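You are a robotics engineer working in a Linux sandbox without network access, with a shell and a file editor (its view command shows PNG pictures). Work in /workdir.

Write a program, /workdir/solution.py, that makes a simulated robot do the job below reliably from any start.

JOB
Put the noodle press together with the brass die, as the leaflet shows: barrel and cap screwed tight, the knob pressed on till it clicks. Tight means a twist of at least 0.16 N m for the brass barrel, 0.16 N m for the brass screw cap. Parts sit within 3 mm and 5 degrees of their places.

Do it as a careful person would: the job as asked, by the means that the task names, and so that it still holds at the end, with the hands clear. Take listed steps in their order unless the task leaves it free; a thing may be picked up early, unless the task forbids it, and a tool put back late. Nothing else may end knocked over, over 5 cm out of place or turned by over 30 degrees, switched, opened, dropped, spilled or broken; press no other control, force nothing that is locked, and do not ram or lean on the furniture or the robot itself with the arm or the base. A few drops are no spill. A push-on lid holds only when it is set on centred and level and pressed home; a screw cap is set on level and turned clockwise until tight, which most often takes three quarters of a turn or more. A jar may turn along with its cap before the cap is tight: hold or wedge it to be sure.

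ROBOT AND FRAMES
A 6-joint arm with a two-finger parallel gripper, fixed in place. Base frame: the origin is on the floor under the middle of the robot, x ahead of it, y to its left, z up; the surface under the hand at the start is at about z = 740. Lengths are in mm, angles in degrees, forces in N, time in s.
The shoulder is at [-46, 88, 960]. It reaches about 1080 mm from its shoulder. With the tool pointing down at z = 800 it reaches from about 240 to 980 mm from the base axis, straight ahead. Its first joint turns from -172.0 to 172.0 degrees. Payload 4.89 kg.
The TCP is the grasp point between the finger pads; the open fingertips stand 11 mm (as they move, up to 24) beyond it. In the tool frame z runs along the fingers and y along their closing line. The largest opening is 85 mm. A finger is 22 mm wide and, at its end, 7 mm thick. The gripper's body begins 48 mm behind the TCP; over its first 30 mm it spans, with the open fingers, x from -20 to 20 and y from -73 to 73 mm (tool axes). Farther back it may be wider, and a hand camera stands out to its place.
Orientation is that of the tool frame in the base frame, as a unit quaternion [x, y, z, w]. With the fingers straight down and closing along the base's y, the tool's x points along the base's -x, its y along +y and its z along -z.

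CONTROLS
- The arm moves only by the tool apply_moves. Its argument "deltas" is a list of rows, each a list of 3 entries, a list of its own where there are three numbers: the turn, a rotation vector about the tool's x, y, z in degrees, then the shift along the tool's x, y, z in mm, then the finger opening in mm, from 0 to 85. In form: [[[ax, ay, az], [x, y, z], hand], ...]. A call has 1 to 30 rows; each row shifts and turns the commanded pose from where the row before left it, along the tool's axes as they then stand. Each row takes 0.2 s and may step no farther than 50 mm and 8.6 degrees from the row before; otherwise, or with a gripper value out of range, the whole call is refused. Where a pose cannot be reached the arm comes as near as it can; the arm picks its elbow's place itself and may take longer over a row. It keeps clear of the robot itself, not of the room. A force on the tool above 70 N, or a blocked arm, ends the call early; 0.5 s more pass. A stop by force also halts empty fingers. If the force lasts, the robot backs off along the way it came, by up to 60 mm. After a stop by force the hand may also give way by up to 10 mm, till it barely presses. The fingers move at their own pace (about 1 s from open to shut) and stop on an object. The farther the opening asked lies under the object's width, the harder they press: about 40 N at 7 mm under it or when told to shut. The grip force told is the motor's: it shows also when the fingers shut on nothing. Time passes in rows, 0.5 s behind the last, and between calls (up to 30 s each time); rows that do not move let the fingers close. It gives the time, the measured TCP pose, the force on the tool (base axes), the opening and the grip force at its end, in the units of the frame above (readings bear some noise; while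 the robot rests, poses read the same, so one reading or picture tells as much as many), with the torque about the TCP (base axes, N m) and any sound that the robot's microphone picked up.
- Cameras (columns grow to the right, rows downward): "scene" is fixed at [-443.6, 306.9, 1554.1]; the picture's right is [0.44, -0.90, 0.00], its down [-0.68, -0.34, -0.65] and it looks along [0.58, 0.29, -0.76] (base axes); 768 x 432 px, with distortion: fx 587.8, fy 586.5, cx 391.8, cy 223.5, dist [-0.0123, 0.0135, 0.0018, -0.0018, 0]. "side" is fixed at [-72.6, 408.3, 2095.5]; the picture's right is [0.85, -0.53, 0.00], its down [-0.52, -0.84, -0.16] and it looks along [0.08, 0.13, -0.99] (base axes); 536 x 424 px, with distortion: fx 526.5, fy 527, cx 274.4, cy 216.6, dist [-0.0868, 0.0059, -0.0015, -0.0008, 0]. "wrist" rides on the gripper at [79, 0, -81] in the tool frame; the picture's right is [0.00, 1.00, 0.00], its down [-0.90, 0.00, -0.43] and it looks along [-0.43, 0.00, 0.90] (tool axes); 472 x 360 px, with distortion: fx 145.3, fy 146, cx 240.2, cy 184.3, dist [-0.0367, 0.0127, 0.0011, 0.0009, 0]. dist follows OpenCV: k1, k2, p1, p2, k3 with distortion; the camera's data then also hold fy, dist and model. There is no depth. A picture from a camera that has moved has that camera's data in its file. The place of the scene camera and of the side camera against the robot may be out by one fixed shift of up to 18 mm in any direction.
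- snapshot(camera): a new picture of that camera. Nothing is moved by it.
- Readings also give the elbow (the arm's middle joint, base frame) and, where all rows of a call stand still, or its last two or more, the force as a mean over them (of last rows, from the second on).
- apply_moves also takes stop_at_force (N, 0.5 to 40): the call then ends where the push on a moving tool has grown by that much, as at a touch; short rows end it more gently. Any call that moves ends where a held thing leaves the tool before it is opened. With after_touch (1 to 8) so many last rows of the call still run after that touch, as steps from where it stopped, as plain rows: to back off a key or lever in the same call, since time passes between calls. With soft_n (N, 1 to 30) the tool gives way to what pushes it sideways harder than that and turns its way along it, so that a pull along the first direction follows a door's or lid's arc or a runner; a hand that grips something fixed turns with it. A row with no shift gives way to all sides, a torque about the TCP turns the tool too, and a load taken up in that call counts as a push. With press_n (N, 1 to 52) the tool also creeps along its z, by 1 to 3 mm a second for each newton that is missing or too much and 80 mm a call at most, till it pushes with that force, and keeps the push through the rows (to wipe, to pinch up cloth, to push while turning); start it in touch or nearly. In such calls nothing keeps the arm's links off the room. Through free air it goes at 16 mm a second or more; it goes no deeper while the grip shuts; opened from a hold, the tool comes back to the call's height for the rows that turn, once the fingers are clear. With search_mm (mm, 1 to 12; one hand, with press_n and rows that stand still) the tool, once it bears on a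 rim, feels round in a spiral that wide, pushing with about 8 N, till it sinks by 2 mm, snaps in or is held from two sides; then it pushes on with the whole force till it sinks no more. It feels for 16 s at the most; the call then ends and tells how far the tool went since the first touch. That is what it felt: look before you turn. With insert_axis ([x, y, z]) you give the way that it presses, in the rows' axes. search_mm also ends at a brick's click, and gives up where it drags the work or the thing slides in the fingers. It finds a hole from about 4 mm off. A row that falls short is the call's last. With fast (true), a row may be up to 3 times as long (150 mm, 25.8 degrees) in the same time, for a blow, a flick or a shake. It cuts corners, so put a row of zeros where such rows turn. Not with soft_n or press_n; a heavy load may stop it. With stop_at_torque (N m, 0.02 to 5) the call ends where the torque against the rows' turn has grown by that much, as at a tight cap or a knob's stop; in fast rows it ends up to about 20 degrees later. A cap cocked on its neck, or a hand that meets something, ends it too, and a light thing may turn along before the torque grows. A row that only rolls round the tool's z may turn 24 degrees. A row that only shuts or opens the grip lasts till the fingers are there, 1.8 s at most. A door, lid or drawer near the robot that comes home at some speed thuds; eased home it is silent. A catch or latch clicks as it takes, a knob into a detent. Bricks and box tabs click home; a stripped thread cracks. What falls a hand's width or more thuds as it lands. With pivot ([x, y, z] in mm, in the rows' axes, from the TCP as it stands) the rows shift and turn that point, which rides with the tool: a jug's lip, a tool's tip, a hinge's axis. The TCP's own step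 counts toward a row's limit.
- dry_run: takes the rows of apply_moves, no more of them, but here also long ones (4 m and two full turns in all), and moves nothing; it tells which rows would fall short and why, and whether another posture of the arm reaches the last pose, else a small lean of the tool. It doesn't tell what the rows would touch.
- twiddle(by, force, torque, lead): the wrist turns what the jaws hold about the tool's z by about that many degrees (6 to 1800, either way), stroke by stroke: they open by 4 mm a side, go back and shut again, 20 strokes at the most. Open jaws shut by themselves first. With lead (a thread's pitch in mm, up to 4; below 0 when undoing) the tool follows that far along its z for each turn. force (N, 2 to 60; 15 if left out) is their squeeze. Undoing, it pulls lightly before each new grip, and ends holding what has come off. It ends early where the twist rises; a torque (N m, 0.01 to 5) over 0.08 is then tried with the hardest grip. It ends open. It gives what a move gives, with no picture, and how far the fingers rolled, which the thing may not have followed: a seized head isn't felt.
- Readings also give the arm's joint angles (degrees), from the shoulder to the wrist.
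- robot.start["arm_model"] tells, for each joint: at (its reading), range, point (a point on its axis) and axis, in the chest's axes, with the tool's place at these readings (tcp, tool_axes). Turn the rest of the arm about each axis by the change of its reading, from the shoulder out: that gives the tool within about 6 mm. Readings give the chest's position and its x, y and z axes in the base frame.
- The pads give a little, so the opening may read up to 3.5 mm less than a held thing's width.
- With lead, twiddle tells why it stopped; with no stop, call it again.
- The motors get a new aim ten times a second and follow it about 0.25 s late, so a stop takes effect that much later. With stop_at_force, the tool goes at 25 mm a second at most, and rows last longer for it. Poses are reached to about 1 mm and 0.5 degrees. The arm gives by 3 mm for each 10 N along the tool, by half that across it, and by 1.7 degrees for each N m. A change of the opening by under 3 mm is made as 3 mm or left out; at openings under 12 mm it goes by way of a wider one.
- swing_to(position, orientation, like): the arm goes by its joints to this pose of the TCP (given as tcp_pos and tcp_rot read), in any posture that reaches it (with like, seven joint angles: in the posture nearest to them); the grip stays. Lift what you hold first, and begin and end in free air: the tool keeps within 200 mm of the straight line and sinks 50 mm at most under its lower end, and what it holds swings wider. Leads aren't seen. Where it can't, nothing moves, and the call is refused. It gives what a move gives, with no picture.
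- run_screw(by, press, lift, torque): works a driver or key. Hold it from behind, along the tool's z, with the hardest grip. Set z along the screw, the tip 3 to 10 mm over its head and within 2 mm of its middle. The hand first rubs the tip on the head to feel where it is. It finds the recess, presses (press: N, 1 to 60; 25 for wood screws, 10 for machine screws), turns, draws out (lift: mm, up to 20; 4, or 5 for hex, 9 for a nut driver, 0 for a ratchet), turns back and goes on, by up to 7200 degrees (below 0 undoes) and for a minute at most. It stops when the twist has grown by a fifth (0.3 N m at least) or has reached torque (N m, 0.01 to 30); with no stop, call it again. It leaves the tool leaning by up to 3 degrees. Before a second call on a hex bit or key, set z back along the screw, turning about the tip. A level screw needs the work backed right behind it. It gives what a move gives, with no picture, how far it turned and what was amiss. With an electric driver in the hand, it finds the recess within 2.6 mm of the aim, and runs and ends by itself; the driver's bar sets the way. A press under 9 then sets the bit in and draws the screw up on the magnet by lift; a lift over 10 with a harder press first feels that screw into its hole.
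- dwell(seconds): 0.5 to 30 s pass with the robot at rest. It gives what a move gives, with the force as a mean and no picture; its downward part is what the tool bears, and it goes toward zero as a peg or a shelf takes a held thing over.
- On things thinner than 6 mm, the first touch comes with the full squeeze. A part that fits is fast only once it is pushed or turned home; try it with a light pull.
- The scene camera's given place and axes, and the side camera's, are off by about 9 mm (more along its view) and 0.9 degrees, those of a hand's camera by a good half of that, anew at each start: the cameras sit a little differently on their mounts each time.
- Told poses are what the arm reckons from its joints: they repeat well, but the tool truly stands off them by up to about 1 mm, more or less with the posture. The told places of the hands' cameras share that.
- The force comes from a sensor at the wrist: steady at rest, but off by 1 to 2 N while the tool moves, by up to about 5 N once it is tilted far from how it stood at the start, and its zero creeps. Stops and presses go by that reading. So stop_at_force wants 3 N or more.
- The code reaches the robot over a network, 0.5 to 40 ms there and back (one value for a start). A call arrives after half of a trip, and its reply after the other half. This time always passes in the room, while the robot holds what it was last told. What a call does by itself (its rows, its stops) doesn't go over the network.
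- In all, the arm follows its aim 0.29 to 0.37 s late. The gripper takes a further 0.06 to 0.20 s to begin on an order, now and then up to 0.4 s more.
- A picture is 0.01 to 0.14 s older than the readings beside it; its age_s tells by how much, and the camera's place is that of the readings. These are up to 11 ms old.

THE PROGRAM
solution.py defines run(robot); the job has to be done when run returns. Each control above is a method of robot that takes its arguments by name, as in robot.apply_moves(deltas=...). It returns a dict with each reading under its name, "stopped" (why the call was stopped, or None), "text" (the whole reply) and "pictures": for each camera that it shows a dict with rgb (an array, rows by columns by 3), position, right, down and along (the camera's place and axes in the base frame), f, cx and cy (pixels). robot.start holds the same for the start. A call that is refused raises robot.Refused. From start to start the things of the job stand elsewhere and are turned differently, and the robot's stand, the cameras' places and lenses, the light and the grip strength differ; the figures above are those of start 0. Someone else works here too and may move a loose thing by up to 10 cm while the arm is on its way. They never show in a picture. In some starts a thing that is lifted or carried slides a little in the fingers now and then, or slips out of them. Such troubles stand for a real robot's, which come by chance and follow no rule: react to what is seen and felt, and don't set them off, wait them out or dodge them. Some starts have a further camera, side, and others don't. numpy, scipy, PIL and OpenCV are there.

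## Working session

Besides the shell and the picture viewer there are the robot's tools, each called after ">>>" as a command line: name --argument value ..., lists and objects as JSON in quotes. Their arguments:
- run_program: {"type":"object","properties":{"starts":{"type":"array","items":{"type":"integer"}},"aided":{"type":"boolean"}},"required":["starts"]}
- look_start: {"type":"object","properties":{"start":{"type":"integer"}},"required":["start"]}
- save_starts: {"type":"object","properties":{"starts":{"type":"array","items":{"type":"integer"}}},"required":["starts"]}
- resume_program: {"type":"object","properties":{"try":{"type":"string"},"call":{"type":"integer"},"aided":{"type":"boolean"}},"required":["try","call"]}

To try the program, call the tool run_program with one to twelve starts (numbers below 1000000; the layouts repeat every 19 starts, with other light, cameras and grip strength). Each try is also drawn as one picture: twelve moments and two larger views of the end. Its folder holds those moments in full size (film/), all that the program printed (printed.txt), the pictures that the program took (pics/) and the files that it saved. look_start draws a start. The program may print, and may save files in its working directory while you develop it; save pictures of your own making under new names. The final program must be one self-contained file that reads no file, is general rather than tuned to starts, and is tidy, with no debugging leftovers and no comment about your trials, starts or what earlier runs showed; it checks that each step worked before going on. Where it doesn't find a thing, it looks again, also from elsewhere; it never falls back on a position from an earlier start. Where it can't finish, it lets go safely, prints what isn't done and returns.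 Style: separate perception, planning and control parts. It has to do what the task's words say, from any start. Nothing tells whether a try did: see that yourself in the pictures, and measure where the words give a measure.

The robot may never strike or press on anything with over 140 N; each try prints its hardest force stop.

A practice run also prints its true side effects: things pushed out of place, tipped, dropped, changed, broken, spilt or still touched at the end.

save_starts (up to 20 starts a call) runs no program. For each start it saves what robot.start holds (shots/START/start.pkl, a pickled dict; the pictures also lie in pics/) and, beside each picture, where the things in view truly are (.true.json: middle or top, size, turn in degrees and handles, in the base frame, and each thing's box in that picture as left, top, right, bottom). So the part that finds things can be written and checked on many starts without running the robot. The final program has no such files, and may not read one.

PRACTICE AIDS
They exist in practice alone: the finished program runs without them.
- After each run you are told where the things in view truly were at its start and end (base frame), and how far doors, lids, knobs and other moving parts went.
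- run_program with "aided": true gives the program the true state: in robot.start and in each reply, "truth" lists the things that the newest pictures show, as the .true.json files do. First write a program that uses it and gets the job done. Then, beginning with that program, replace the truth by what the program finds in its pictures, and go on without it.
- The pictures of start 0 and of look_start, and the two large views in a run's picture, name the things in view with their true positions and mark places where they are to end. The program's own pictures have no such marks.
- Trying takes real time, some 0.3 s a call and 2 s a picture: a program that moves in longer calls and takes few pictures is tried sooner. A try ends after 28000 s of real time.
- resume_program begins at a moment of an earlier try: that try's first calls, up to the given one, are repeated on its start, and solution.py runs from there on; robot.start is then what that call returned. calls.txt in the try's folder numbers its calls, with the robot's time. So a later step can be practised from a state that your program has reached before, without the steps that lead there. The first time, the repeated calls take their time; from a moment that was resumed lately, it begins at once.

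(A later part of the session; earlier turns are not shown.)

```bash
cd /workdir && ls && ls runs | tail -20 && wc -l src/*.py && cat src/00_head.py src/05_parts.py src/10_geometry.py src/20_view.py
```

```text
__pycache__
dev
pics
runs
shots
solution.py
src
start0
v
011_start22
011_start23
011_start27
011_start29
011_start31
011_start33
011_start34
012_start29
012_start3
012_start31
013_start29
013_start38
013_start39
013_start40
013_start42
013_start43
013_start44
013_start45
013_start46
013_start47
   15 src/00_head.py
   61 src/05_parts.py
   79 src/10_geometry.py
  241 src/20_view.py
   35 src/22_calib.py
  102 src/24_detect.py
   75 src/26_scene.py
   67 src/28_hand.py
   81 src/30_kinematics.py
  182 src/40_plan.py
   90 src/50_arm.py
  294 src/60_eyes.py
 1322 total
import re
from dataclasses import dataclass, replace
from itertools import product

import cv2
import numpy as np
from scipy import ndimage
from scipy.optimize import least_squares
from scipy.spatial.transform import Rotation


class Trouble(Exception):
    """A step did not work out."""


# ----------------------------------------------------------------------------
# The parts and the leaflet's steps. Lengths in mm, angles in degrees.
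# ----------------------------------------------------------------------------

@dataclass(frozen=True)
class Part:
    """A solid of revolution, as convex pieces of (height, radius)."""
    name: str
    colour: str
    pieces: tuple
    pinch: float = 0.0          # height at which it is gripped
    width: float = 0.0          # its width there
    slopes: tuple = (90.0,)     # how its axis can slope when it rests on the bench
    mirrored: int = 0           # so many of the last pieces mirror the room and show no colour
    rim: tuple = None           # height and radius of a thin brass ring that faces up

    @property
    def height(self):
        return max(h for piece in self.pieces for h, _ in piece)

    @property
    def radius(self):
        return max(r for piece in self.pieces for _, r in piece)

    @property
    def coloured(self):
        return replace(self, pieces=self.pieces[:len(self.pieces) - self.mirrored], mirrored=0)


@dataclass(frozen=True)
class Step:
    """How a part goes onto the stand. Heights are over the bench."""
    part: Part
    clear: float        # the top of what is already there
    touch: float        # the part's foot where it first bears
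    top: float          # its top when it is home
    push: float         # force that ends the descent
    lead: float = 0.0   # pitch, if it is screwed
    press: float = 5.0  # force on its top at the end
    aside: float = 0.0  # how far from the axis the top can be touched


STAND = Part("stand", "green", (((0, 68), (8, 68)), ((65, 44), (73, 44), (75, 42))))
DIE = Part("brass die", "brass", (((0, 22), (7.5, 21.6), (9.5, 19.5)),), 5.0, 43.3)
BARREL = Part("barrel", "brass", (((0, 29), (7, 29)), ((7, 24.6), (72.5, 24.8), (74.5, 23.3))), 52.0, 50.8,
              (90.0, -3.3, -90.0), rim=(75.0, 23.5))
PLUNGER = Part("plunger", "white", (((0, 21.6), (11.5, 22)), ((11.5, 6), (108, 6))), 92.0, 11.6, mirrored=1)
CAP = Part("cap", "brass", (((0, 29.3), (11.5, 29.2), (13, 28.2)),), 7.0, 58.0)
KNOB = Part("knob", "red", (((0, 12), (10, 12)), ((11.5, 19.3), (20, 20), (23, 19.2), (30, 8))), 20.0, 39.6)
NECK = (83.0, 23.6)
BENCH = 740.0

STEPS = (
    Step(DIE, clear=83.0, touch=79.0, top=88.0, push=5.0, press=15.0),
    Step(BARREL, clear=88.0, touch=83.0, top=153.0, push=6.0, lead=1.7, aside=24.0),
    Step(PLUNGER, clear=153.0, touch=88.0, top=196.0, push=12.0, press=15.0),
    Step(CAP, clear=196.0, touch=150.0, top=159.0, push=6.0, lead=1.7, aside=24.0),
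    Step(KNOB, clear=196.0, touch=185.0, top=214.0, push=6.0, press=52.0),
)


# ----------------------------------------------------------------------------
# Geometry
# ----------------------------------------------------------------------------

UP = np.array([0.0, 0.0, 1.0])


def unit(v):
    return v / np.linalg.norm(v)


def heading(angle):
    """The level unit vector at this angle (degrees) from the base's x."""
    return np.array([np.cos(np.radians(angle)), np.sin(np.radians(angle)), 0.0])


def bearing(v):
    return np.degrees(np.arctan2(v[1], v[0]))


def wrap(angle):
    return (angle + 180.0) % 360.0 - 180.0


def at(xy, z):
    return np.array([xy[0], xy[1], z], float)


def span(a, b):
    """Distance between two places, seen from above."""
    return float(np.hypot(a[0] - b[0], a[1] - b[1]))


def turn(rotvec):
    """Rotation matrix of a rotation vector in degrees."""
    return Rotation.from_rotvec(rotvec, degrees=True).as_matrix()


def turn_between(a, b):
    """Rotation vector (degrees, in the axes of a) that takes frame a to frame b."""
    return Rotation.from_matrix(a.T @ b).as_rotvec(degrees=True)


def tilt_to(axis):
    """The smallest rotation that takes UP to this axis."""
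    normal = np.cross(UP, axis)
    size = np.linalg.norm(normal)
    if size < 1e-9:
        return np.eye(3) if axis[2] > 0 else np.diag([1.0, -1.0, -1.0])
    return turn(normal / size * np.degrees(np.arctan2(size, axis[2])))


def pointing_down(yaw, lean=0.0):
    """Tool axes: camera side toward `yaw`; the fingertips lean toward that side by `lean`."""
    x = heading(yaw)
    return np.column_stack([x, np.cross(-UP, x), -UP]) @ turn([0.0, lean, 0.0])


@dataclass(frozen=True)
class Pose:
    """Where a part is: the middle of its foot, and its axis from foot to top."""
    foot: np.ndarray
    axis: np.ndarray

    def point(self, height):
        return self.foot + height * self.axis

    def in_frame(self, pos, rot):
        return Pose(rot.T @ (self.foot - pos), rot.T @ self.axis)

    def from_frame(self, pos, rot):
        return Pose(pos + rot @ self.foot, rot @ self.axis)


def finger_reach(opening):
    """How far the fingertips stand beyond the TCP."""
    return float(np.interp(opening, [10, 30, 44, 58, 70, 85], [24.4, 23.7, 22.1, 19.5, 16.3, 10.9]))


# ----------------------------------------------------------------------------
# Perception
# ----------------------------------------------------------------------------

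def ramp(x, low, high):
    return np.clip((x - low) / (high - low), 0.0, 1.0)


def sample(image, pixels):
    """Bilinear lookup at an array (rows, columns, 2) of pixel places."""
    pixels = np.clip(pixels, -1e4, 1e4).astype(np.float32)
    return cv2.remap(image, pixels[..., 0], pixels[..., 1], cv2.INTER_LINEAR, borderValue=0)


def colour_classes(rgb):
    """Soft masks of the materials, judged against the wood of the bench, which fills most of a picture."""
    image = cv2.GaussianBlur(rgb.astype(np.float32), (0, 0), 0.8) + 4.0
    light = np.log(image[..., 1])
    red, blue = np.log(image[..., 0]) - light, np.log(image[..., 2]) - light
    warm = (red > 0.0) & (red < 0.45) & (blue < -0.1) & (blue > -0.65) & (red - blue > 0.2) & (light > 4.0)
    if warm.sum() < 500:
        warm = np.ones_like(warm)
    counts, reds, blues = np.histogram2d(red[warm], blue[warm], 60, [[-0.1, 0.5], [-0.65, -0.05]],
                                         weights=image[..., 1][warm] ** 2)
    i, j = np.unravel_index(ndimage.gaussian_filter(counts, 2.0).argmax(), counts.shape)
    typical = warm & (np.hypot(red - reds[i], blue - blues[j]) < 0.06)
    if not typical.any():
        typical = warm
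    u, v = red - np.median(red[typical]), blue - np.median(blue[typical])
    level = light - np.median(light[typical])
    brightest = np.percentile(image[..., 1], 99.95)
    glare = ramp(image[..., 1] / brightest, 0.88, 0.94) * ramp(level, 0.2, 0.3) * ramp(-u, 0.04, 0.09)
    lit = ramp(level, -1.5, -1.1)
    yellow = ramp(0.6 * ramp(level, 0.2, 1.2) - v, 0.24, 0.46) * ramp(-v, 0.0, 0.08) * ramp(-u, -0.7, -0.5) * ramp(u, -0.3, -0.2)
    classes = {
        "yellow": yellow,
        "brass": np.maximum(yellow, glare * (0.6 + 0.4 * ramp(-v, -0.1, 0.0))),
        "red": ramp(u, 0.2, 0.45) * ramp(v, -0.35, -0.2),
        "green": ramp(-u, 0.14, 0.26) * ramp(v, -0.3, -0.15) * ramp(-v, -0.4, -0.3) * lit,
        "white": ramp(v, 0.05, 0.12) * ramp(u, -0.26, -0.2) * ramp(-u, -0.05, 0.0) * ramp(level, -0.7, -0.4),
        "wood": ramp(-np.hypot(u / 0.8, v), -0.11, -0.07) * ramp(level, -1.1, -0.8) * (1.0 - glare),
    }
    return {name: mask.astype(np.float32) for name, mask in classes.items()}


class View:
    """A picture with its camera model."""

    def __init__(self, picture, mount=np.zeros(6), hand=None):
        self.rgb = picture["rgb"].astype(np.float32)
        self.classes = colour_classes(picture["rgb"])
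        self.focal = np.array([picture["f"], picture.get("fy", picture["f"])])
        self.centre = np.array([picture["cx"], picture["cy"]])
        self.dist = np.array(picture.get("dist", np.zeros(5)), float)
        told = np.column_stack([picture["right"], picture["down"], picture["along"]])
        self.told = np.array(picture["position"], float), Rotation.from_matrix(told).as_matrix()
        self.hand = hand
        self.remount(mount)
        self.mask_hand()

    def remount(self, mount):
        """Applies a shift and a turn, in the camera's axes, to its told place."""
        position, axes = self.told
        self.position, self.axes = position + axes @ mount[:3], axes @ turn(mount[3:])

    def mask_hand(self):
        """Marks the pixels that the hand (given as spheres) leaves clear."""
        height, width = self.rgb.shape[:2]
        clear = np.ones((height // 2, width // 2), bool)
        if self.hand is not None:
            rays = self.rays(np.dstack(np.meshgrid(np.arange(0.5, width, 2), np.arange(0.5, height, 2))))
            for *middle, radius in self.hand:
                offset = np.array(middle) - self.position
                if offset @ offset > (radius + 8.0) ** 2:
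                    clear &= rays @ offset < np.sqrt(offset @ offset - radius ** 2)
        self.clear = cv2.resize(clear.astype(np.float32), (width, height))
        self.clear[[0, 1, -2, -1], :] = self.clear[:, [0, 1, -2, -1]] = 0.0

    def project(self, points):
        local = (points - self.position) @ self.axes
        depth = np.maximum(local[..., 2], 0.3 * np.hypot(local[..., 0], local[..., 1]) + 1e-6)
        x, y = local[..., 0] / depth, local[..., 1] / depth
        k1, k2, p1, p2, k3 = self.dist
        r2 = x * x + y * y
        scale = 1.0 + r2 * (k1 + r2 * (k2 + r2 * k3))
        return np.stack([x * scale + 2 * p1 * x * y + p2 * (r2 + 2 * x * x),
                         y * scale + 2 * p2 * x * y + p1 * (r2 + 2 * y * y)], -1) * self.focal + self.centre

    def rays(self, pixels):
        flat = ((pixels - self.centre) / self.focal).reshape(-1, 1, 2)
        flat = cv2.undistortPoints(flat, np.eye(3), self.dist).reshape(-1, 2)
        rays = np.column_stack([flat, np.ones(len(flat))]) @ self.axes.T
        return (rays / np.linalg.norm(rays, axis=1, keepdims=True)).reshape(pixels.shape[:-1] + (3,))

    def on_level(self, pixel, z):
        """Where a pixel's ray meets this height; None if it looks too flat."""
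        ray = self.rays(np.asarray(pixel, float))
        return self.position + ray * (z - self.position[2]) / ray[2] if ray[2] < -0.25 else None


def circle(pose, height, radius, count=48):
    angles = np.linspace(0.0, 2 * np.pi, count, endpoint=False)
    flat = np.column_stack([radius * np.cos(angles), radius * np.sin(angles), np.full(count, height)])
    return pose.foot + flat @ tilt_to(pose.axis).T


def hulls(view, part, pose):
    """For each convex piece, the points of its surface that form its outline in this view."""
    result = []
    for piece in part.pieces:
        points = np.vstack([circle(pose, h, r) for h, r in piece])
        sight = (points - view.position) @ tilt_to(unit(points.mean(0) - view.position))
        flat = 100.0 * sight[:, :2] / np.maximum(sight[:, 2:], 1.0)
        result.append(points[cv2.convexHull(flat.astype(np.float32), returnPoints=False)[:, 0]])
    return result


def cover(view, part, pose):
    """Mask of the pixels that the part takes up, with a small border."""
    mask = np.zeros(view.clear.shape, np.uint8)
    for loop in hulls(view, part, pose):
        cv2.fillPoly(mask, [np.round(view.project(loop)).astype(np.int32)], 1)
    return cv2.dilate(mask, np.ones((7, 7), np.uint8)) > 0


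def outline(view, part, pose):
    """Points on the part's silhouette, with their outward directions in the picture."""
    loops = hulls(view, part, pose)
    polygons = [view.project(loop).astype(np.float32) for loop in loops]
    points, normals = [], []
    for index, (loop, polygon) in enumerate(zip(loops, polygons)):
        closed = np.vstack([loop, loop[:1]])
        run = np.r_[0.0, np.cumsum(np.linalg.norm(np.diff(view.project(closed), axis=0), axis=1))]
        stops = np.linspace(0.0, run[-1], int(np.clip(run[-1] / 2.0, 24, 100)), endpoint=False)
        dense = np.column_stack([np.interp(stops, run, closed[:, k]) for k in range(3)])
        pixels = view.project(dense)
        tangent = np.roll(pixels, -1, 0) - np.roll(pixels, 1, 0)
        normal = tangent[:, ::-1] * [1.0, -1.0] / (np.linalg.norm(tangent, axis=1, keepdims=True) + 1e-9)
        normal *= np.sign(np.sum(normal * (pixels - pixels.mean(0))))
        keep = sample(view.clear, pixels[None])[0] > 0.5
        for other in polygons[:index] + polygons[index + 1:]:
            keep &= np.array([cv2.pointPolygonTest(other, (x, y), True) < -0.3 for x, y in pixels])
        points.append(dense[keep])
        normals.append(normal[keep])
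    return np.vstack(points), np.vstack(normals)


@dataclass
class Edges:
    """Model points, the pixels where the picture shows them, and along which direction that was sought."""
    view: View
    points: np.ndarray
    pixels: np.ndarray
    normals: np.ndarray
    weights: np.ndarray

    def errors(self, points):
        return np.sum((self.view.project(points) - self.pixels) * self.normals, axis=1)

    def agreement(self):
        """The share of the points that have an edge of the picture within a pixel."""
        agrees = (np.abs(self.errors(self.points)) < 1.0) & (self.weights > 0.2)
        return float(agrees.mean()) if len(agrees) > 8 else 0.0


def find_edges(view, part, pose, reach):
    """Seeks the outline within `reach` pixels: by colour class from afar, by contrast when near."""
    points, normals = outline(view, part, pose)
    if not len(points):
        return Edges(view, points, np.zeros((0, 2)), normals, np.zeros(0))
    pixels = view.project(points)
    steps = np.arange(-reach - 2.0, reach + 2.01, 0.25)
    lines = pixels[:, None] + normals[:, None] * steps[None, :, None]
    if reach > 2.0:
        strength = -ndimage.gaussian_filter1d(sample(view.classes[part.colour], lines), 4.0, order=1) / 0.08
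    else:
        colours = sample(view.rgb, lines) + 4.0
        own = colours[:, (steps > -3.0) & (steps < -1.0)].mean(axis=1, keepdims=True)
        own /= np.linalg.norm(own, axis=2, keepdims=True)
        slope = ndimage.gaussian_filter1d(colours, 2.0, axis=1, order=1) * 4.0
        shade = np.sum(slope * own, axis=2, keepdims=True)
        strength = np.sqrt(0.1 * shade[..., 0] ** 2 + np.sum((slope - shade * own) ** 2, axis=2)) / 8.0
    best = np.argmax(strength * np.exp(-0.5 * (steps / reach) ** 2), axis=1)
    rows = np.arange(len(best))
    for _ in range(3):
        best = np.clip(best, 1, len(steps) - 2)
        best = best - 1 + np.argmax(strength[rows[:, None], best[:, None] + [-1, 0, 1]], axis=1)
    best = np.clip(best, 1, len(steps) - 2)
    before, peak, after = (strength[rows, best + k] for k in (-1, 0, 1))
    offset = steps[best] + 0.125 * np.clip((after - before) / np.maximum(2 * peak - before - after, 1e-6), -1, 1)
    weights = ramp(peak, 0.2, 0.8) * (np.abs(offset) <= reach + 0.5)
    return Edges(view, points, pixels + normals * offset[:, None], normals, weights)


def find_rim(view, pose, rim):
    """Seeks the middle line of a thin brass ring that faces the camera."""
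    height, radius = rim
    points = circle(pose, height, radius)
    pixels = view.project(points)
    across = view.project(circle(pose, height, radius + 1.0)) - pixels
    normals = across / np.linalg.norm(across, axis=1, keepdims=True)
    steps = np.arange(-5.0, 5.01, 0.25)
    colour = sample(view.rgb, pixels[:, None] + normals[:, None] * steps[None, :, None])
    warmth = colour[..., 0] - colour[..., 2]
    warmth -= np.maximum(warmth[:, :1], warmth[:, -1:])
    peak = warmth.max(axis=1)
    ridge = np.maximum(warmth - 0.3 * peak[:, None], 0.0) + 1e-6
    offset = ridge @ steps / ridge.sum(axis=1)
    weights = ramp(peak, 8.0, 25.0) * (sample(view.clear, pixels[None])[0] > 0.5)
    return Edges(view, points, pixels + normals * offset[:, None], normals, weights)


def best_edges(view, part, pose, reach):
    """The part's rim where the camera looks straight down on it, otherwise its outline."""
    if part.rim and reach <= 3.0 and unit(view.position - pose.point(part.rim[0])) @ pose.axis > 0.98:
        return find_rim(view, pose, part.rim)
    return find_edges(view, part, pose, reach)


def solve_edges(edges, make_pose, start):
    """Adjusts the parameters of a pose so that its edge points fall on the edges found."""
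    origin = make_pose(start)
    back = tilt_to(origin.axis)

    def errors(values):
        pose = make_pose(values)
        rotation = back @ tilt_to(back.T @ pose.axis) @ back.T
        points = pose.foot + (edges.points - origin.foot) @ rotation.T
        return np.r_[edges.weights * edges.errors(points), 0.05 * (values - start)]

    return least_squares(errors, start, loss="soft_l1", f_scale=0.4, max_nfev=12).x


def fit(view, part, make_pose, start, reaches=(6.0, 4.0, 3.0, 1.5, 1.0)):
    """Fits the part to the picture. Returns the pose's parameters and the share of the edges that agree."""
    values = np.array(start, float)
    for reach in reaches:
        values = solve_edges(best_edges(view, part, make_pose(values), reach), make_pose, values)
    return values, best_edges(view, part, make_pose(values), 1.5).agreement()
```

```bash
cd /workdir && cat src/22_calib.py src/24_detect.py src/26_scene.py
```

```text
def stand_edges(view, pose, reach):
    """The stand's outline, and its neck where the camera looks straight down on it."""
    groups = [find_edges(view, STAND, pose, reach)]
    if reach <= 3.0 and span(view.position, pose.foot) < 35.0:
        groups.append(find_rim(view, pose, NECK))
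    return groups


def calibrate(views, place):
    """Finds how the hand camera really sits, from views of the stand all round.

    Returns the mount correction, the stand's place and the worst view's agreement with them."""
    values = np.r_[place[:2], np.zeros(6)]
    stiffness = np.array([0.0, 0.0, 0.05, 0.05, 0.05, 0.5, 0.5, 0.5])

    def apply(values):
        for view in views:
            view.remount(values[2:])
        return Pose(at(values, BENCH), UP)

    for reach in (12.0, 8.0, 4.0, 3.0, 1.5, 1.0):
        pose = apply(values)
        groups = [g for view in views for g in stand_edges(view, pose, reach)]

        def errors(values):
            shift = apply(values).foot - pose.foot
            return np.concatenate([g.weights * g.errors(g.points + shift) for g in groups] + [values * stiffness])

        values = least_squares(errors, values, loss="soft_l1", f_scale=0.3, max_nfev=15).x
    pose = apply(values)
    for view in views:
        view.mask_hand()
    return values[2:], pose, min(find_edges(view, STAND, pose, 1.5).agreement() for view in views)


def resting(part, slope):
    """The part's poses on the bench with its axis at this slope, by (x, y, heading) of its coloured middle."""
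    rise, run = np.sin(np.radians(slope)), np.cos(np.radians(slope))
    lowest = min(h * rise - r * run for piece in part.pieces for h, r in piece)

    def pose(values):
        axis = run * heading(values[2]) + rise * UP
        return Pose(at(values[:2] - axis[:2] * part.coloured.height / 2.0, BENCH - lowest), axis)

    return pose


@dataclass
class Sighting:
    """A part resting on the bench, as some picture suggests."""
    part: Part
    slope: float
    values: np.ndarray
    belief: float = 0.3
    agrees: float = 0.0

    @property
    def pose(self):
        return resting(self.part, self.slope)(self.values)

    def refit(self, view, reaches=(6.0, 4.0, 3.0, 1.5, 1.0)):
        values, agrees = fit(view, self.part.coloured, resting(self.part, self.slope), self.values, reaches)
        return replace(self, values=values, agrees=agrees)

    def weigh(self, view):
        """Moves the belief toward what this view shows; the nearer the view, the more."""
        shown = likeness(view, self.part, self.pose)
        if shown is not None:
            nearness = 200.0 / np.linalg.norm(view.position - self.pose.foot)
            self.belief += np.clip(nearness ** 1.5, 0.15, 0.7) * (shown - self.belief)

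    def repeats(self, other):
        return (self.part, self.slope) == (other.part, other.slope) and span(self.values, other.values) < 8.0 \
            and self.pose.axis @ other.pose.axis > 0.9


def tip_shows(view, part, pose):
    """Whether the end of a mirroring rod shows as a bright spot: 1 or 0, or in between where one cannot tell."""
    tip, beyond = (view.project(circle(pose, height, 3.0, 8))[None] for height in (part.height, part.height + 22.0))
    colour = view.classes[part.colour]
    if sample(view.clear, tip).min() < 0.5:
        return 0.35
    return sample(colour, tip).max() * (1.0 - 0.65 * sample(colour, beyond).mean())


def likeness(view, part, pose):
    """How well the part's colour reaches its outline and ends there; None where it is out of sight."""
    points, normals = outline(view, part.coloured, pose)
    if len(points) < 16:
        return None
    slack = max(2.0, 0.1 * part.radius * view.focal[0] / np.linalg.norm(view.position - pose.foot))
    pixels = view.project(points)[:, None] + normals[:, None] * np.array([-slack, slack, slack + 2.0])[:, None]
    colour, wood = sample(view.classes[part.colour], pixels), sample(view.classes["wood"], pixels)
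    edge = np.clip(colour[:, 0] - colour[:, 1], 0.0, 1.0).mean()
    if part.mirrored:
        edge *= 0.3 + 0.7 * tip_shows(view, part, pose)
    return float(edge * (0.3 + 0.7 * ramp(wood[:, 2].mean(), 0.1, 0.6)))


def proposals(view, part):
    """Poses of the part that would explain a patch of its colour."""
    mask = (view.classes[part.colour] * view.clear > 0.5).astype(np.uint8)
    found = []
    for contour in cv2.findContours(mask, cv2.RETR_EXTERNAL, cv2.CHAIN_APPROX_NONE)[0]:
        moments = cv2.moments(cv2.convexHull(contour))
        area = moments["m00"]
        if area < 20.0:
            continue
        centre = moments["m10"] / area, moments["m01"] / area
        for slope in part.slopes:
            pose = resting(part, slope)
            place = view.on_level(centre, pose(np.zeros(3)).point(part.coloured.height / 2.0)[2])
            if place is None:
                continue
            loops = hulls(view, part.coloured, pose(at(place, 0.0)))
            expected = cv2.contourArea(cv2.convexHull(view.project(np.vstack(loops)).astype(np.float32)))
            if not 0.45 * expected < area < 1.8 * expected:
                continue
            starts = [at(place, angle) for angle in (range(0, 180, 20) if abs(slope) < 90 else [0])]
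            start = max(starts, key=lambda values: likeness(view, part, pose(values)) or 0.0)
            for flip in (0, 180) if abs(slope) < 90 else (0,):
                sighting = Sighting(part, slope, start + flip * UP).refit(view, (5.0, 3.0, 1.5))
                if (likeness(view, part, sighting.pose) or 0.0) > 0.3:
                    found.append(sighting)
    return found


def fit_held(view, part, hold, pos, rot):
    """Where the picture shows the held part in the tool frame, and how well its outline agrees."""
    def in_hand(values):
        axis = turn([0.0, values[2], 0.0]) @ hold.axis
        return Pose(hold.point(part.pinch) + [values[0], 0.0, values[1]] - part.pinch * axis, axis)

    values, agrees = fit(view, part.coloured, lambda values: in_hand(values).from_frame(pos, rot), np.zeros(3))
    return values, agrees


class Scene:
    """What the hand camera has shown: where the loose parts are, and where the bench is bare."""

    CELL, CELLS = 4.0, 340

    def __init__(self, stand):
        self.stand = stand
        self.loose = [STAND] + [step.part for step in STEPS]
        self.mounted = []
        self.sightings, self.doubted, self.recent = [], [], []
        self.corner = stand.foot[:2] - self.CELL * self.CELLS / 2.0
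        x, y = self.corner[:, None, None] + self.CELL * np.indices((self.CELLS, self.CELLS))
        self.grid = np.dstack([x, y, np.full(x.shape, BENCH)])
        self.bare, self.steepness = np.zeros(x.shape, bool), np.full(x.shape, 0.3)

    def track(self, view):
        """Weighs the sightings so far against a new view, and adds what it suggests."""
        self.recent = self.recent[-5:] + [view]
        for sighting in self.sightings:
            sighting.weigh(view)
        for part in self.loose:
            for sighting in proposals(view, part):
                for earlier in self.recent:
                    sighting.weigh(earlier)
                self.sightings.append(sighting)
        kept = []
        for sighting in sorted(self.sightings, key=lambda s: -s.belief):
            if sighting.belief > 0.15 and not any(sighting.repeats(other) for other in kept):
                kept.append(sighting)
        self.sightings = kept
        stand = self.best().get(STAND)
        if stand and stand.belief > 0.4 and span(stand.values, self.stand.foot) > 6.0:
            self.stand = stand.pose

    def best(self):
        """The likeliest sighting of each loose part, no two in one place."""
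        chosen = {}
        for sighting in sorted(self.sightings, key=lambda s: -s.belief * 0.5 ** sum(map(s.repeats, self.doubted))):
            if sighting.part not in chosen and all(
                    span(sighting.values, other.values) > 0.7 * (sighting.part.radius + other.part.radius)
                    for other in chosen.values()):
                chosen[sighting.part] = sighting
        return chosen

    def solids(self):
        """The parts whose places are known, as (part, pose)."""
        known = [(part, s.pose) for part, s in self.best().items() if part is not STAND and s.belief > 0.25]
        known += [(step.part, Pose(self.stand.point(step.top - step.part.height), UP)) for step in self.mounted]
        return known + [(STAND, self.stand)]

    def chart(self, view):
        """Notes where the view shows wood or known parts, unless a steeper view has shown the place."""
        bare = view.classes["wood"] > 0.5
        for part, pose in self.solids():
            bare |= cover(view, part, pose)
        pixels, sight = view.project(self.grid), view.position - self.grid
        steepness = sight[..., 2] / np.linalg.norm(sight, axis=2)
        shown = (sample(view.clear, pixels) > 0.9) & (steepness > np.maximum(self.steepness - 0.05, 0.3))
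        self.bare[shown] = sample(bare.astype(np.float32), pixels)[shown] > 0.5
        self.steepness[shown] = steepness[shown]

    def remove(self, sighting):
        """The part has been picked up from there."""
        self.loose.remove(sighting.part)
        self.sightings = [s for s in self.sightings
                          if s.part is not sighting.part and span(s.values, sighting.values) > sighting.part.radius]

    def restore(self, part, sighting=None):
        """The part is loose again; the sighting tells where, if that is known."""
        self.loose.append(part)
        self.recent = []
        if sighting:
            self.sightings.insert(0, sighting)
```

```bash
cd /workdir && cat src/28_hand.py src/30_kinematics.py src/40_plan.py
```

```text
# ----------------------------------------------------------------------------
# Planning
# ----------------------------------------------------------------------------

CAMERA_OUT = 79.0


def hand_spheres(opening):
    """The hand as spheres (x, y, z, radius) in the tool frame."""
    half, tip = opening / 2.0, finger_reach(opening)
    finger = [(x, half + 3.5, tip - back, 4.5) for x in (-7.5, 0.0, 7.5) for back in (4.0, 10.0)]
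    finger += [(x, half + side, tip - back, radius) for x in (-6.0, 6.0) for side, back, radius in
               ((5.0, 18.0, 6.5), (6.5, 27.0, 7.5), (8.0, 36.0, 9.0), (20.0, 46.0, 12.0))]
    finger += [(x, y, z, radius) for x in (-8.0, 8.0) for y, z, radius in
               ((half + 3.0, tip - 48.0, 12.0), (half / 2 + 8.0, tip - 62.0, 13.0),
                (max(half + 20.0, 48.0), -50.0, 13.0), (max(half + 16.0, 50.0), -70.0, 15.0))]
    finger += [(0.0, 18.0, -68.0, 21.0), (0.0, 38.0, -75.0, 20.0)]
    body = [(0, 0, -70, 22), (0, 0, -110, 42), (0, 0, -150, 42), (0, 0, -195, 42), (-47, 0, -102, 29),
            (84, 0, -92, 23), (56, 0, -108, 13)]
    return np.array(finger + [(x, -y, z, r) for x, y, z, r in finger] + body, float)


def part_spheres(part, pose):
    spheres = []
    for piece in part.pieces:
        heights, radius = [h for h, _ in piece], max(r for _, r in piece)
        inset = min(radius / 2.0, np.ptp(heights) / 2.0)
        for height in np.linspace(min(heights) + inset, max(heights) - inset, int(np.ptp(heights) / radius) + 1):
            spheres.append(np.r_[pose.point(height), radius + 1.0])
    return np.array(spheres)


def placed(spheres, pos, rot):
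    return np.column_stack([pos + spheres[:, :3] @ rot.T, spheres[:, 3]])


class Room:
    """Free space over the bench. Known parts are solids; whatever else hides the wood may be tall."""

    EDGE, RISE, TALLEST = 55.0, 2.0, 275.0

    def __init__(self, scene, without=None):
        hidden = ndimage.binary_opening(~scene.bare, np.ones((2, 2)))
        self.outside = scene.CELL * (ndimage.distance_transform_edt(~hidden)
                                     - ndimage.distance_transform_edt(hidden) - np.where(hidden, -0.5, 0.5))
        self.corner, self.cell = scene.corner, scene.CELL
        self.solids = [(part, pose) for part, pose in scene.solids() if part is not without]
        self.solids.append((Part("neck", "brass", (((0, 44), (70, 44)), ((70, 26), (NECK[0], 26)))), scene.stand))
        self.cylinders = np.array([
            np.r_[pose.foot, pose.axis, piece[0][0], piece[-1][0], max(r for _, r in piece)]
            for part, pose in self.solids for piece in part.pieces])

    def clearance(self, spheres):
        """The smallest gap between these spheres and anything that stands on the bench."""
        cells = (spheres[:, :2] - self.corner).T / self.cell
        aside, height = ndimage.map_coordinates(self.outside, cells, order=1, mode="nearest"), spheres[:, 2] - BENCH
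        slanted = (self.RISE * aside + height - self.EDGE) / np.hypot(self.RISE, 1.0)
        unknown = np.max([aside, slanted, height - self.TALLEST], axis=0)
        foot, axis, (low, high, radius) = self.cylinders[:, :3], self.cylinders[:, 3:6], self.cylinders[:, 6:].T
        offset = spheres[:, None, :3] - foot
        along = np.sum(offset * axis, axis=2)
        out = np.linalg.norm(offset - along[..., None] * axis, axis=2) - radius
        beyond = np.maximum(low - along, along - high)
        known = np.hypot(np.maximum(out, 0), np.maximum(beyond, 0)) + np.minimum(np.maximum(out, beyond), 0)
        return float(np.min(np.minimum(unknown, known.min(axis=1)) - spheres[:, 3]))


class Kinematics:
    """Closed-form model of the arm with its elbow up, built from the told joint axes."""

    def __init__(self, start):
        model = start["arm_model"]
        points = np.array(model["point"]) + start["chest position"]
        axes = np.array(model["axis"])
        tcp = np.array(model["tcp"]) + start["chest position"]
        side, tool_z = unit(axes[1]), unit(axes[6])
        wrist = points[6] + tool_z * ((points[5] - points[6]) @ tool_z)

        def across(v):
            return np.linalg.norm(v - side * (v @ side))

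        self.base = at(points[0], points[1][2])
        self.upper = across(points[3] - points[1])
        self.fore = across(points[4] - points[3])
        self.offset = (wrist - self.base) @ side
        self.link = across(wrist - points[4])
        self.tool = np.linalg.norm(tcp - wrist)
        self.limits = np.array(model["range"])[[0, 3, 6]]

    def swivel(self, point):
        """Angle of the first joint that puts the wrist over this point."""
        distance = max(span(point, self.base), self.offset + 1.0)
        return bearing(point - self.base) - np.degrees(np.arcsin(self.offset / distance))

    def yaw(self, point, spin):
        """Yaw of a hand over this point when the last joint reads `spin`."""
        return self.swivel(point) + 180.0 - spin

    def solve(self, pos, rot):
        """(last joint's angle, elbow and wrist centres) for a pose; None if it is out of reach."""
        wrist = pos - self.tool * rot[:, 2]
        swivel = self.swivel(wrist)
        out, side = heading(swivel), heading(swivel + 90.0)
        link = unit(np.cross(rot[:, 2], side))
        bend = wrist - self.link * link
        ahead, height = (bend - self.base) @ out, bend[2] - self.base[2]
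        stretch = np.hypot(ahead, height)
        cosine = (stretch ** 2 - self.upper ** 2 - self.fore ** 2) / (2 * self.upper * self.fore)
        elbow_angle = np.degrees(np.arccos(np.clip(cosine, -1.0, 1.0)))
        spin = np.degrees(np.arctan2(np.cross(-link, rot[:, 0]) @ rot[:, 2], -link @ rot[:, 0]))
        angles = np.array([wrap(swivel), elbow_angle, spin])
        margins = np.array([5.0, 10.0, 6.0])
        if ahead < 0 or np.any(angles < self.limits[:, 0] + margins) \
                or np.any(angles > self.limits[:, 1] - margins):
            return None
        rise = np.arctan2(height, ahead) + np.arcsin(self.fore * np.sin(np.radians(elbow_angle)) / stretch)
        elbow = self.base + self.upper * (np.cos(rise) * out + np.sin(rise) * UP)
        return spin, np.array([elbow, self.base + ahead * out + height * UP, bend, wrist])

    def reaches(self, pos, rot):
        return self.solve(pos, rot) is not None

    def within_reach(self, pos, rot):
        """The position itself, or the nearest one toward the base that the arm can reach."""
        inward = unit(at(self.base - pos, 0.0))
        for pull in np.arange(0.0, 250.0, 5.0):
            if self.reaches(pos + pull * inward, rot):
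                return pos + pull * inward
        return pos

    def between(self, start, end):
        """A function giving the poses from one pose to another, the way round the last joint allows."""
        def split(pos, rot):
            tilt = tilt_to(-rot[:, 2])
            neutral = self.yaw(pos - self.tool * rot[:, 2], 0.0)
            yaw = neutral + wrap(bearing((tilt.T @ rot)[:, 0]) - neutral)
            return np.r_[pos, Rotation.from_matrix(tilt).as_rotvec(degrees=True), yaw]

        first, last = split(*start), split(*end)

        def pose(fraction):
            mix = first + fraction * (last - first)
            return mix[:3], turn(mix[3:6]) @ pointing_down(mix[6])

        turned = np.linalg.norm(last[3:6] - first[3:6]) + abs(last[6] - first[6])
        return pose, np.linalg.norm(last[:3] - first[:3]), turned


@dataclass
class Hold:
    """A part in the hand, with its pose in the tool frame."""
    part: Part
    pose: Pose

    @property
    def pitch(self):
        """Angle between the part and a part that hangs upright in line with the tool."""
        return np.degrees(np.arctan2(self.pose.axis[0], -self.pose.axis[2]))

    def tool_at(self, foot, rot):
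        return foot - rot @ self.pose.foot


def jaw_for(part):
    return float(np.clip(part.width + 18.0, 44.0, 85.0))


@dataclass
class Grasp:
    pos: np.ndarray
    rot: np.ndarray
    above: np.ndarray   # where the straight approach begins
    lean: float
    roll: float
    margin: float = 0.0

    def repeats(self, other):
        return span(self.pos, other.pos) < 15.0 and np.linalg.norm(turn_between(self.rot, other.rot)) < 15.0


def rise_over(part, pose, pos):
    """How far the TCP must rise from `pos` for the fingertips to clear the part."""
    top = max(pose.point(h)[2] + r * np.hypot(*pose.axis[:2]) for piece in part.pieces for h, r in piece)
    return max(top + 36.0 - pos[2], 20.0)


def make_grasp(part, pose, yaw, lean, roll):
    """Pinches the part across its axis, fingertips clear of the bench; `roll` turns the hand about that axis."""
    rolled = turn(roll * pose.axis)
    rot = rolled @ pointing_down(yaw, lean)
    tips = pose.point(part.pinch) + 12.0 * rot[:, 2]
    if lean and part.height < 20.0:
        tips = tips + 6.0 * np.sign(rot[2, 0]) * rot[:, 0]
    lowest = tips[2] - 11.0 * abs(rot[2, 0]) - (jaw_for(part) / 2.0 + 7.0) * abs(rot[2, 1])
    short = BENCH + (3.0 if lean else 4.0) - lowest
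    pos = tips + (min(short / rot[2, 2], 0.0) - finger_reach(part.width)) * rot[:, 2]
    return Grasp(pos, rot, pos + rise_over(part, pose, pos) * rolled[:, 2], lean, roll)


class Planner:
    """Chooses poses and routes that the arm can reach and that keep clear of the room."""

    AMPLE, STEEPEST = 22.0, 62.0

    def __init__(self, kin, room, opening, hold=None):
        self.kin, self.room, self.hold = kin, room, hold
        self.hand = hand_spheres(opening)
        self.load = part_spheres(hold.part, hold.pose) if hold else np.zeros((0, 4))

    def margin(self, pos, rot):
        """The gap round the hand, its load and the wrist, up to an ample one; -inf if out of reach."""
        solution = self.kin.solve(pos, rot)
        if solution is None:
            return -np.inf
        links = np.column_stack([solution[1][1:], np.full(3, 55.0)])
        hand = placed(self.hand, pos, rot)
        body = np.vstack([hand[self.hand[:, 2] < -45.0], links])
        over_bench = np.min(body[:, 2] - body[:, 3]) - BENCH
        return min(self.room.clearance(np.vstack([hand, links, placed(self.load, pos, rot)])), over_bench, self.AMPLE)

    def sweep(self, start, end):
        """The smallest margin on the way between two poses."""
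        pose, length, turned = self.kin.between(start, end)
        poses = [pose(f) for f in np.linspace(0.0, 1.0, int(max(length / 20.0, turned / 10.0)) + 2)]
        margin = min(self.margin(*p) for p in poses)
        if margin > -np.inf and np.abs(np.diff([self.kin.solve(*p)[0] for p in poses])).max() > 90.0:
            return -np.inf
        return margin

    def route(self, start, end):
        """Waypoints up, across and down, as low as is clear."""
        enough = min(self.margin(*start), self.margin(*end), 15.0) - 3.0
        best = -np.inf, None
        for z in np.arange(max(start[0][2], end[0][2]), BENCH + 420.0, 20.0):
            rise, fall = ((self.kin.within_reach(at(pos, z), rot), rot) for pos, rot in (start, end))
            margin = self.sweep(rise, fall)
            if margin > best[0] + 2.0:
                best = margin, [rise, fall, end]
            if margin >= max(enough, 5.0):
                break
        if best[1] is None:
            raise Trouble("there is no route")
        return best[1]

    def look_pose(self, point, z, yaw_now, then_over=False):
        """A pose with the camera straight over the point, or as nearly as can be."""
        options = []
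        for spin in range(-150, 151, 15):
            yaw = self.kin.yaw(point, spin)
            rot = pointing_down(yaw)
            for height in (z, z + 50.0, z + 100.0):
                ideal = at(point, height) - CAMERA_OUT * rot[:, 0]
                pos = self.kin.within_reach(ideal, rot)
                margin = self.margin(pos, rot)
                if then_over:
                    margin = min(margin, self.margin(at(point, height), rot) + 10.0)
                cost = 0.5 * span(pos, ideal) + 0.15 * (height - z) + 0.02 * abs(wrap(yaw - yaw_now)) + 0.03 * abs(spin)
                options.append((margin - cost, pos, rot))
                if margin >= self.AMPLE:
                    break
        score, pos, rot = max(options, key=lambda option: option[0])
        if score == -np.inf:
            raise Trouble("the place is out of reach")
        return pos, rot

    def grasps(self, sighting, turning):
        """The ways to take a part that are within reach; `turning` ones can turn it a quarter toward upright."""
        part, pose, tip = sighting.part, sighting.pose, 90.0 - sighting.slope
        lying = abs(sighting.slope) != 90.0
        if lying:
            yaws = [(sighting.values[2], tip), (sighting.values[2] + 180.0, -tip)]
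        else:
            yaws = [(self.kin.yaw(pose.foot, spin), tip) for spin in range(-160, 161, 10)]
        rolls = (0, -12, 12, -22, 22) if lying and not turning else (0,)
        for yaw, way in yaws:
            leans = -np.sign(way) * np.array([32, 39, 46, 53]) if turning else (0, -8, 8, -14, 14, -20, 20)
            for lean, roll in product(leans, rolls):
                grasp = make_grasp(part, pose, yaw, lean, roll)
                grasp.margin = min(self.margin(grasp.pos, grasp.rot), self.margin(grasp.above, grasp.rot) + 10.0)
                if grasp.margin > -np.inf:
                    yield grasp

    def grasp(self, sighting, yaw_now, failed, must_turn):
        """The best way to take a part: one that can stand it up, if that is needed and there is room."""
        def worth(grasp):
            return grasp.margin - 20.0 * sum(grasp.repeats(other) for other in failed)

        def score(grasp, best_lean, strictness):
            return worth(grasp) - strictness * (abs(abs(grasp.lean) - best_lean) + abs(grasp.roll)) \
                - 0.02 * abs(wrap(bearing(grasp.rot[:, 0]) - yaw_now))

        upright = sighting.slope == 90.0
        best = max(self.grasps(sighting, False), key=lambda g: score(g, 0.0, 2.5 if upright else 0.3), default=None)
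        if not upright:
            turning = max(self.grasps(sighting, True), key=lambda g: score(g, 46.0, 0.2), default=None)
            if turning and worth(turning) > (-5.0 if must_turn else 8.0):
                best = turning
        if best is None:
            raise Trouble(f"the {sighting.part.name} is out of reach")
        return best

    def set_downs(self, near, stand):
        """(pos, rot, sighting) of good ways to put the held part on a free spot, the best first."""
        part, pitch = self.hold.part, self.hold.pitch
        for slope in sorted(part.slopes, reverse=True):
            tips = [tip for tip in {90.0 - slope, slope - 90.0} if abs(wrap(pitch - tip)) <= self.STEEPEST]
            options = []
            for spot in self.free_spots(near, stand) if tips else ():
                for spin in range(-150, 151, 20):
                    yaw = self.kin.yaw(spot, spin)
                    rot = pointing_down(yaw, wrap(pitch - tips[0]))
                    sighting = Sighting(part, slope, at(spot, yaw + (0.0 if tips[0] > 0 else 180.0)), belief=0.7)
                    pos = self.hold.tool_at(sighting.pose.foot, rot)
                    margin = min(self.margin(pos, rot), self.margin(pos + 60.0 * UP, rot))
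                    if slope != 90.0 and margin > 0.0:
                        then = Planner(self.kin, self.room, jaw_for(part)).grasps(sighting, True)
                        margin = min(margin, max((grasp.margin for grasp in then), default=-np.inf))
                    if margin > -10.0:
                        options.append((margin - 0.03 * span(spot, near) - 0.02 * abs(spin), pos, rot, sighting))
            for option in sorted(options, key=lambda option: -option[0])[:20]:
                yield option[1:]

    def free_spots(self, near, stand):
        """Places with bare bench all round, well within reach, spread out from a point."""
        spots = [at(near, BENCH) + [x, y, 0.0] for x in range(-400, 401, 40) for y in range(-400, 401, 40)]
        spots = [spot for spot in spots if span(spot, stand.foot) < 380.0 and 400.0 < span(spot, self.kin.base) < 830.0
                 and self.room.clearance(np.array([[*spot[:2], BENCH + 20.0, 65.0]])) > 0.0]
        return sorted(spots, key=lambda spot: span(spot, near))[:40]
```

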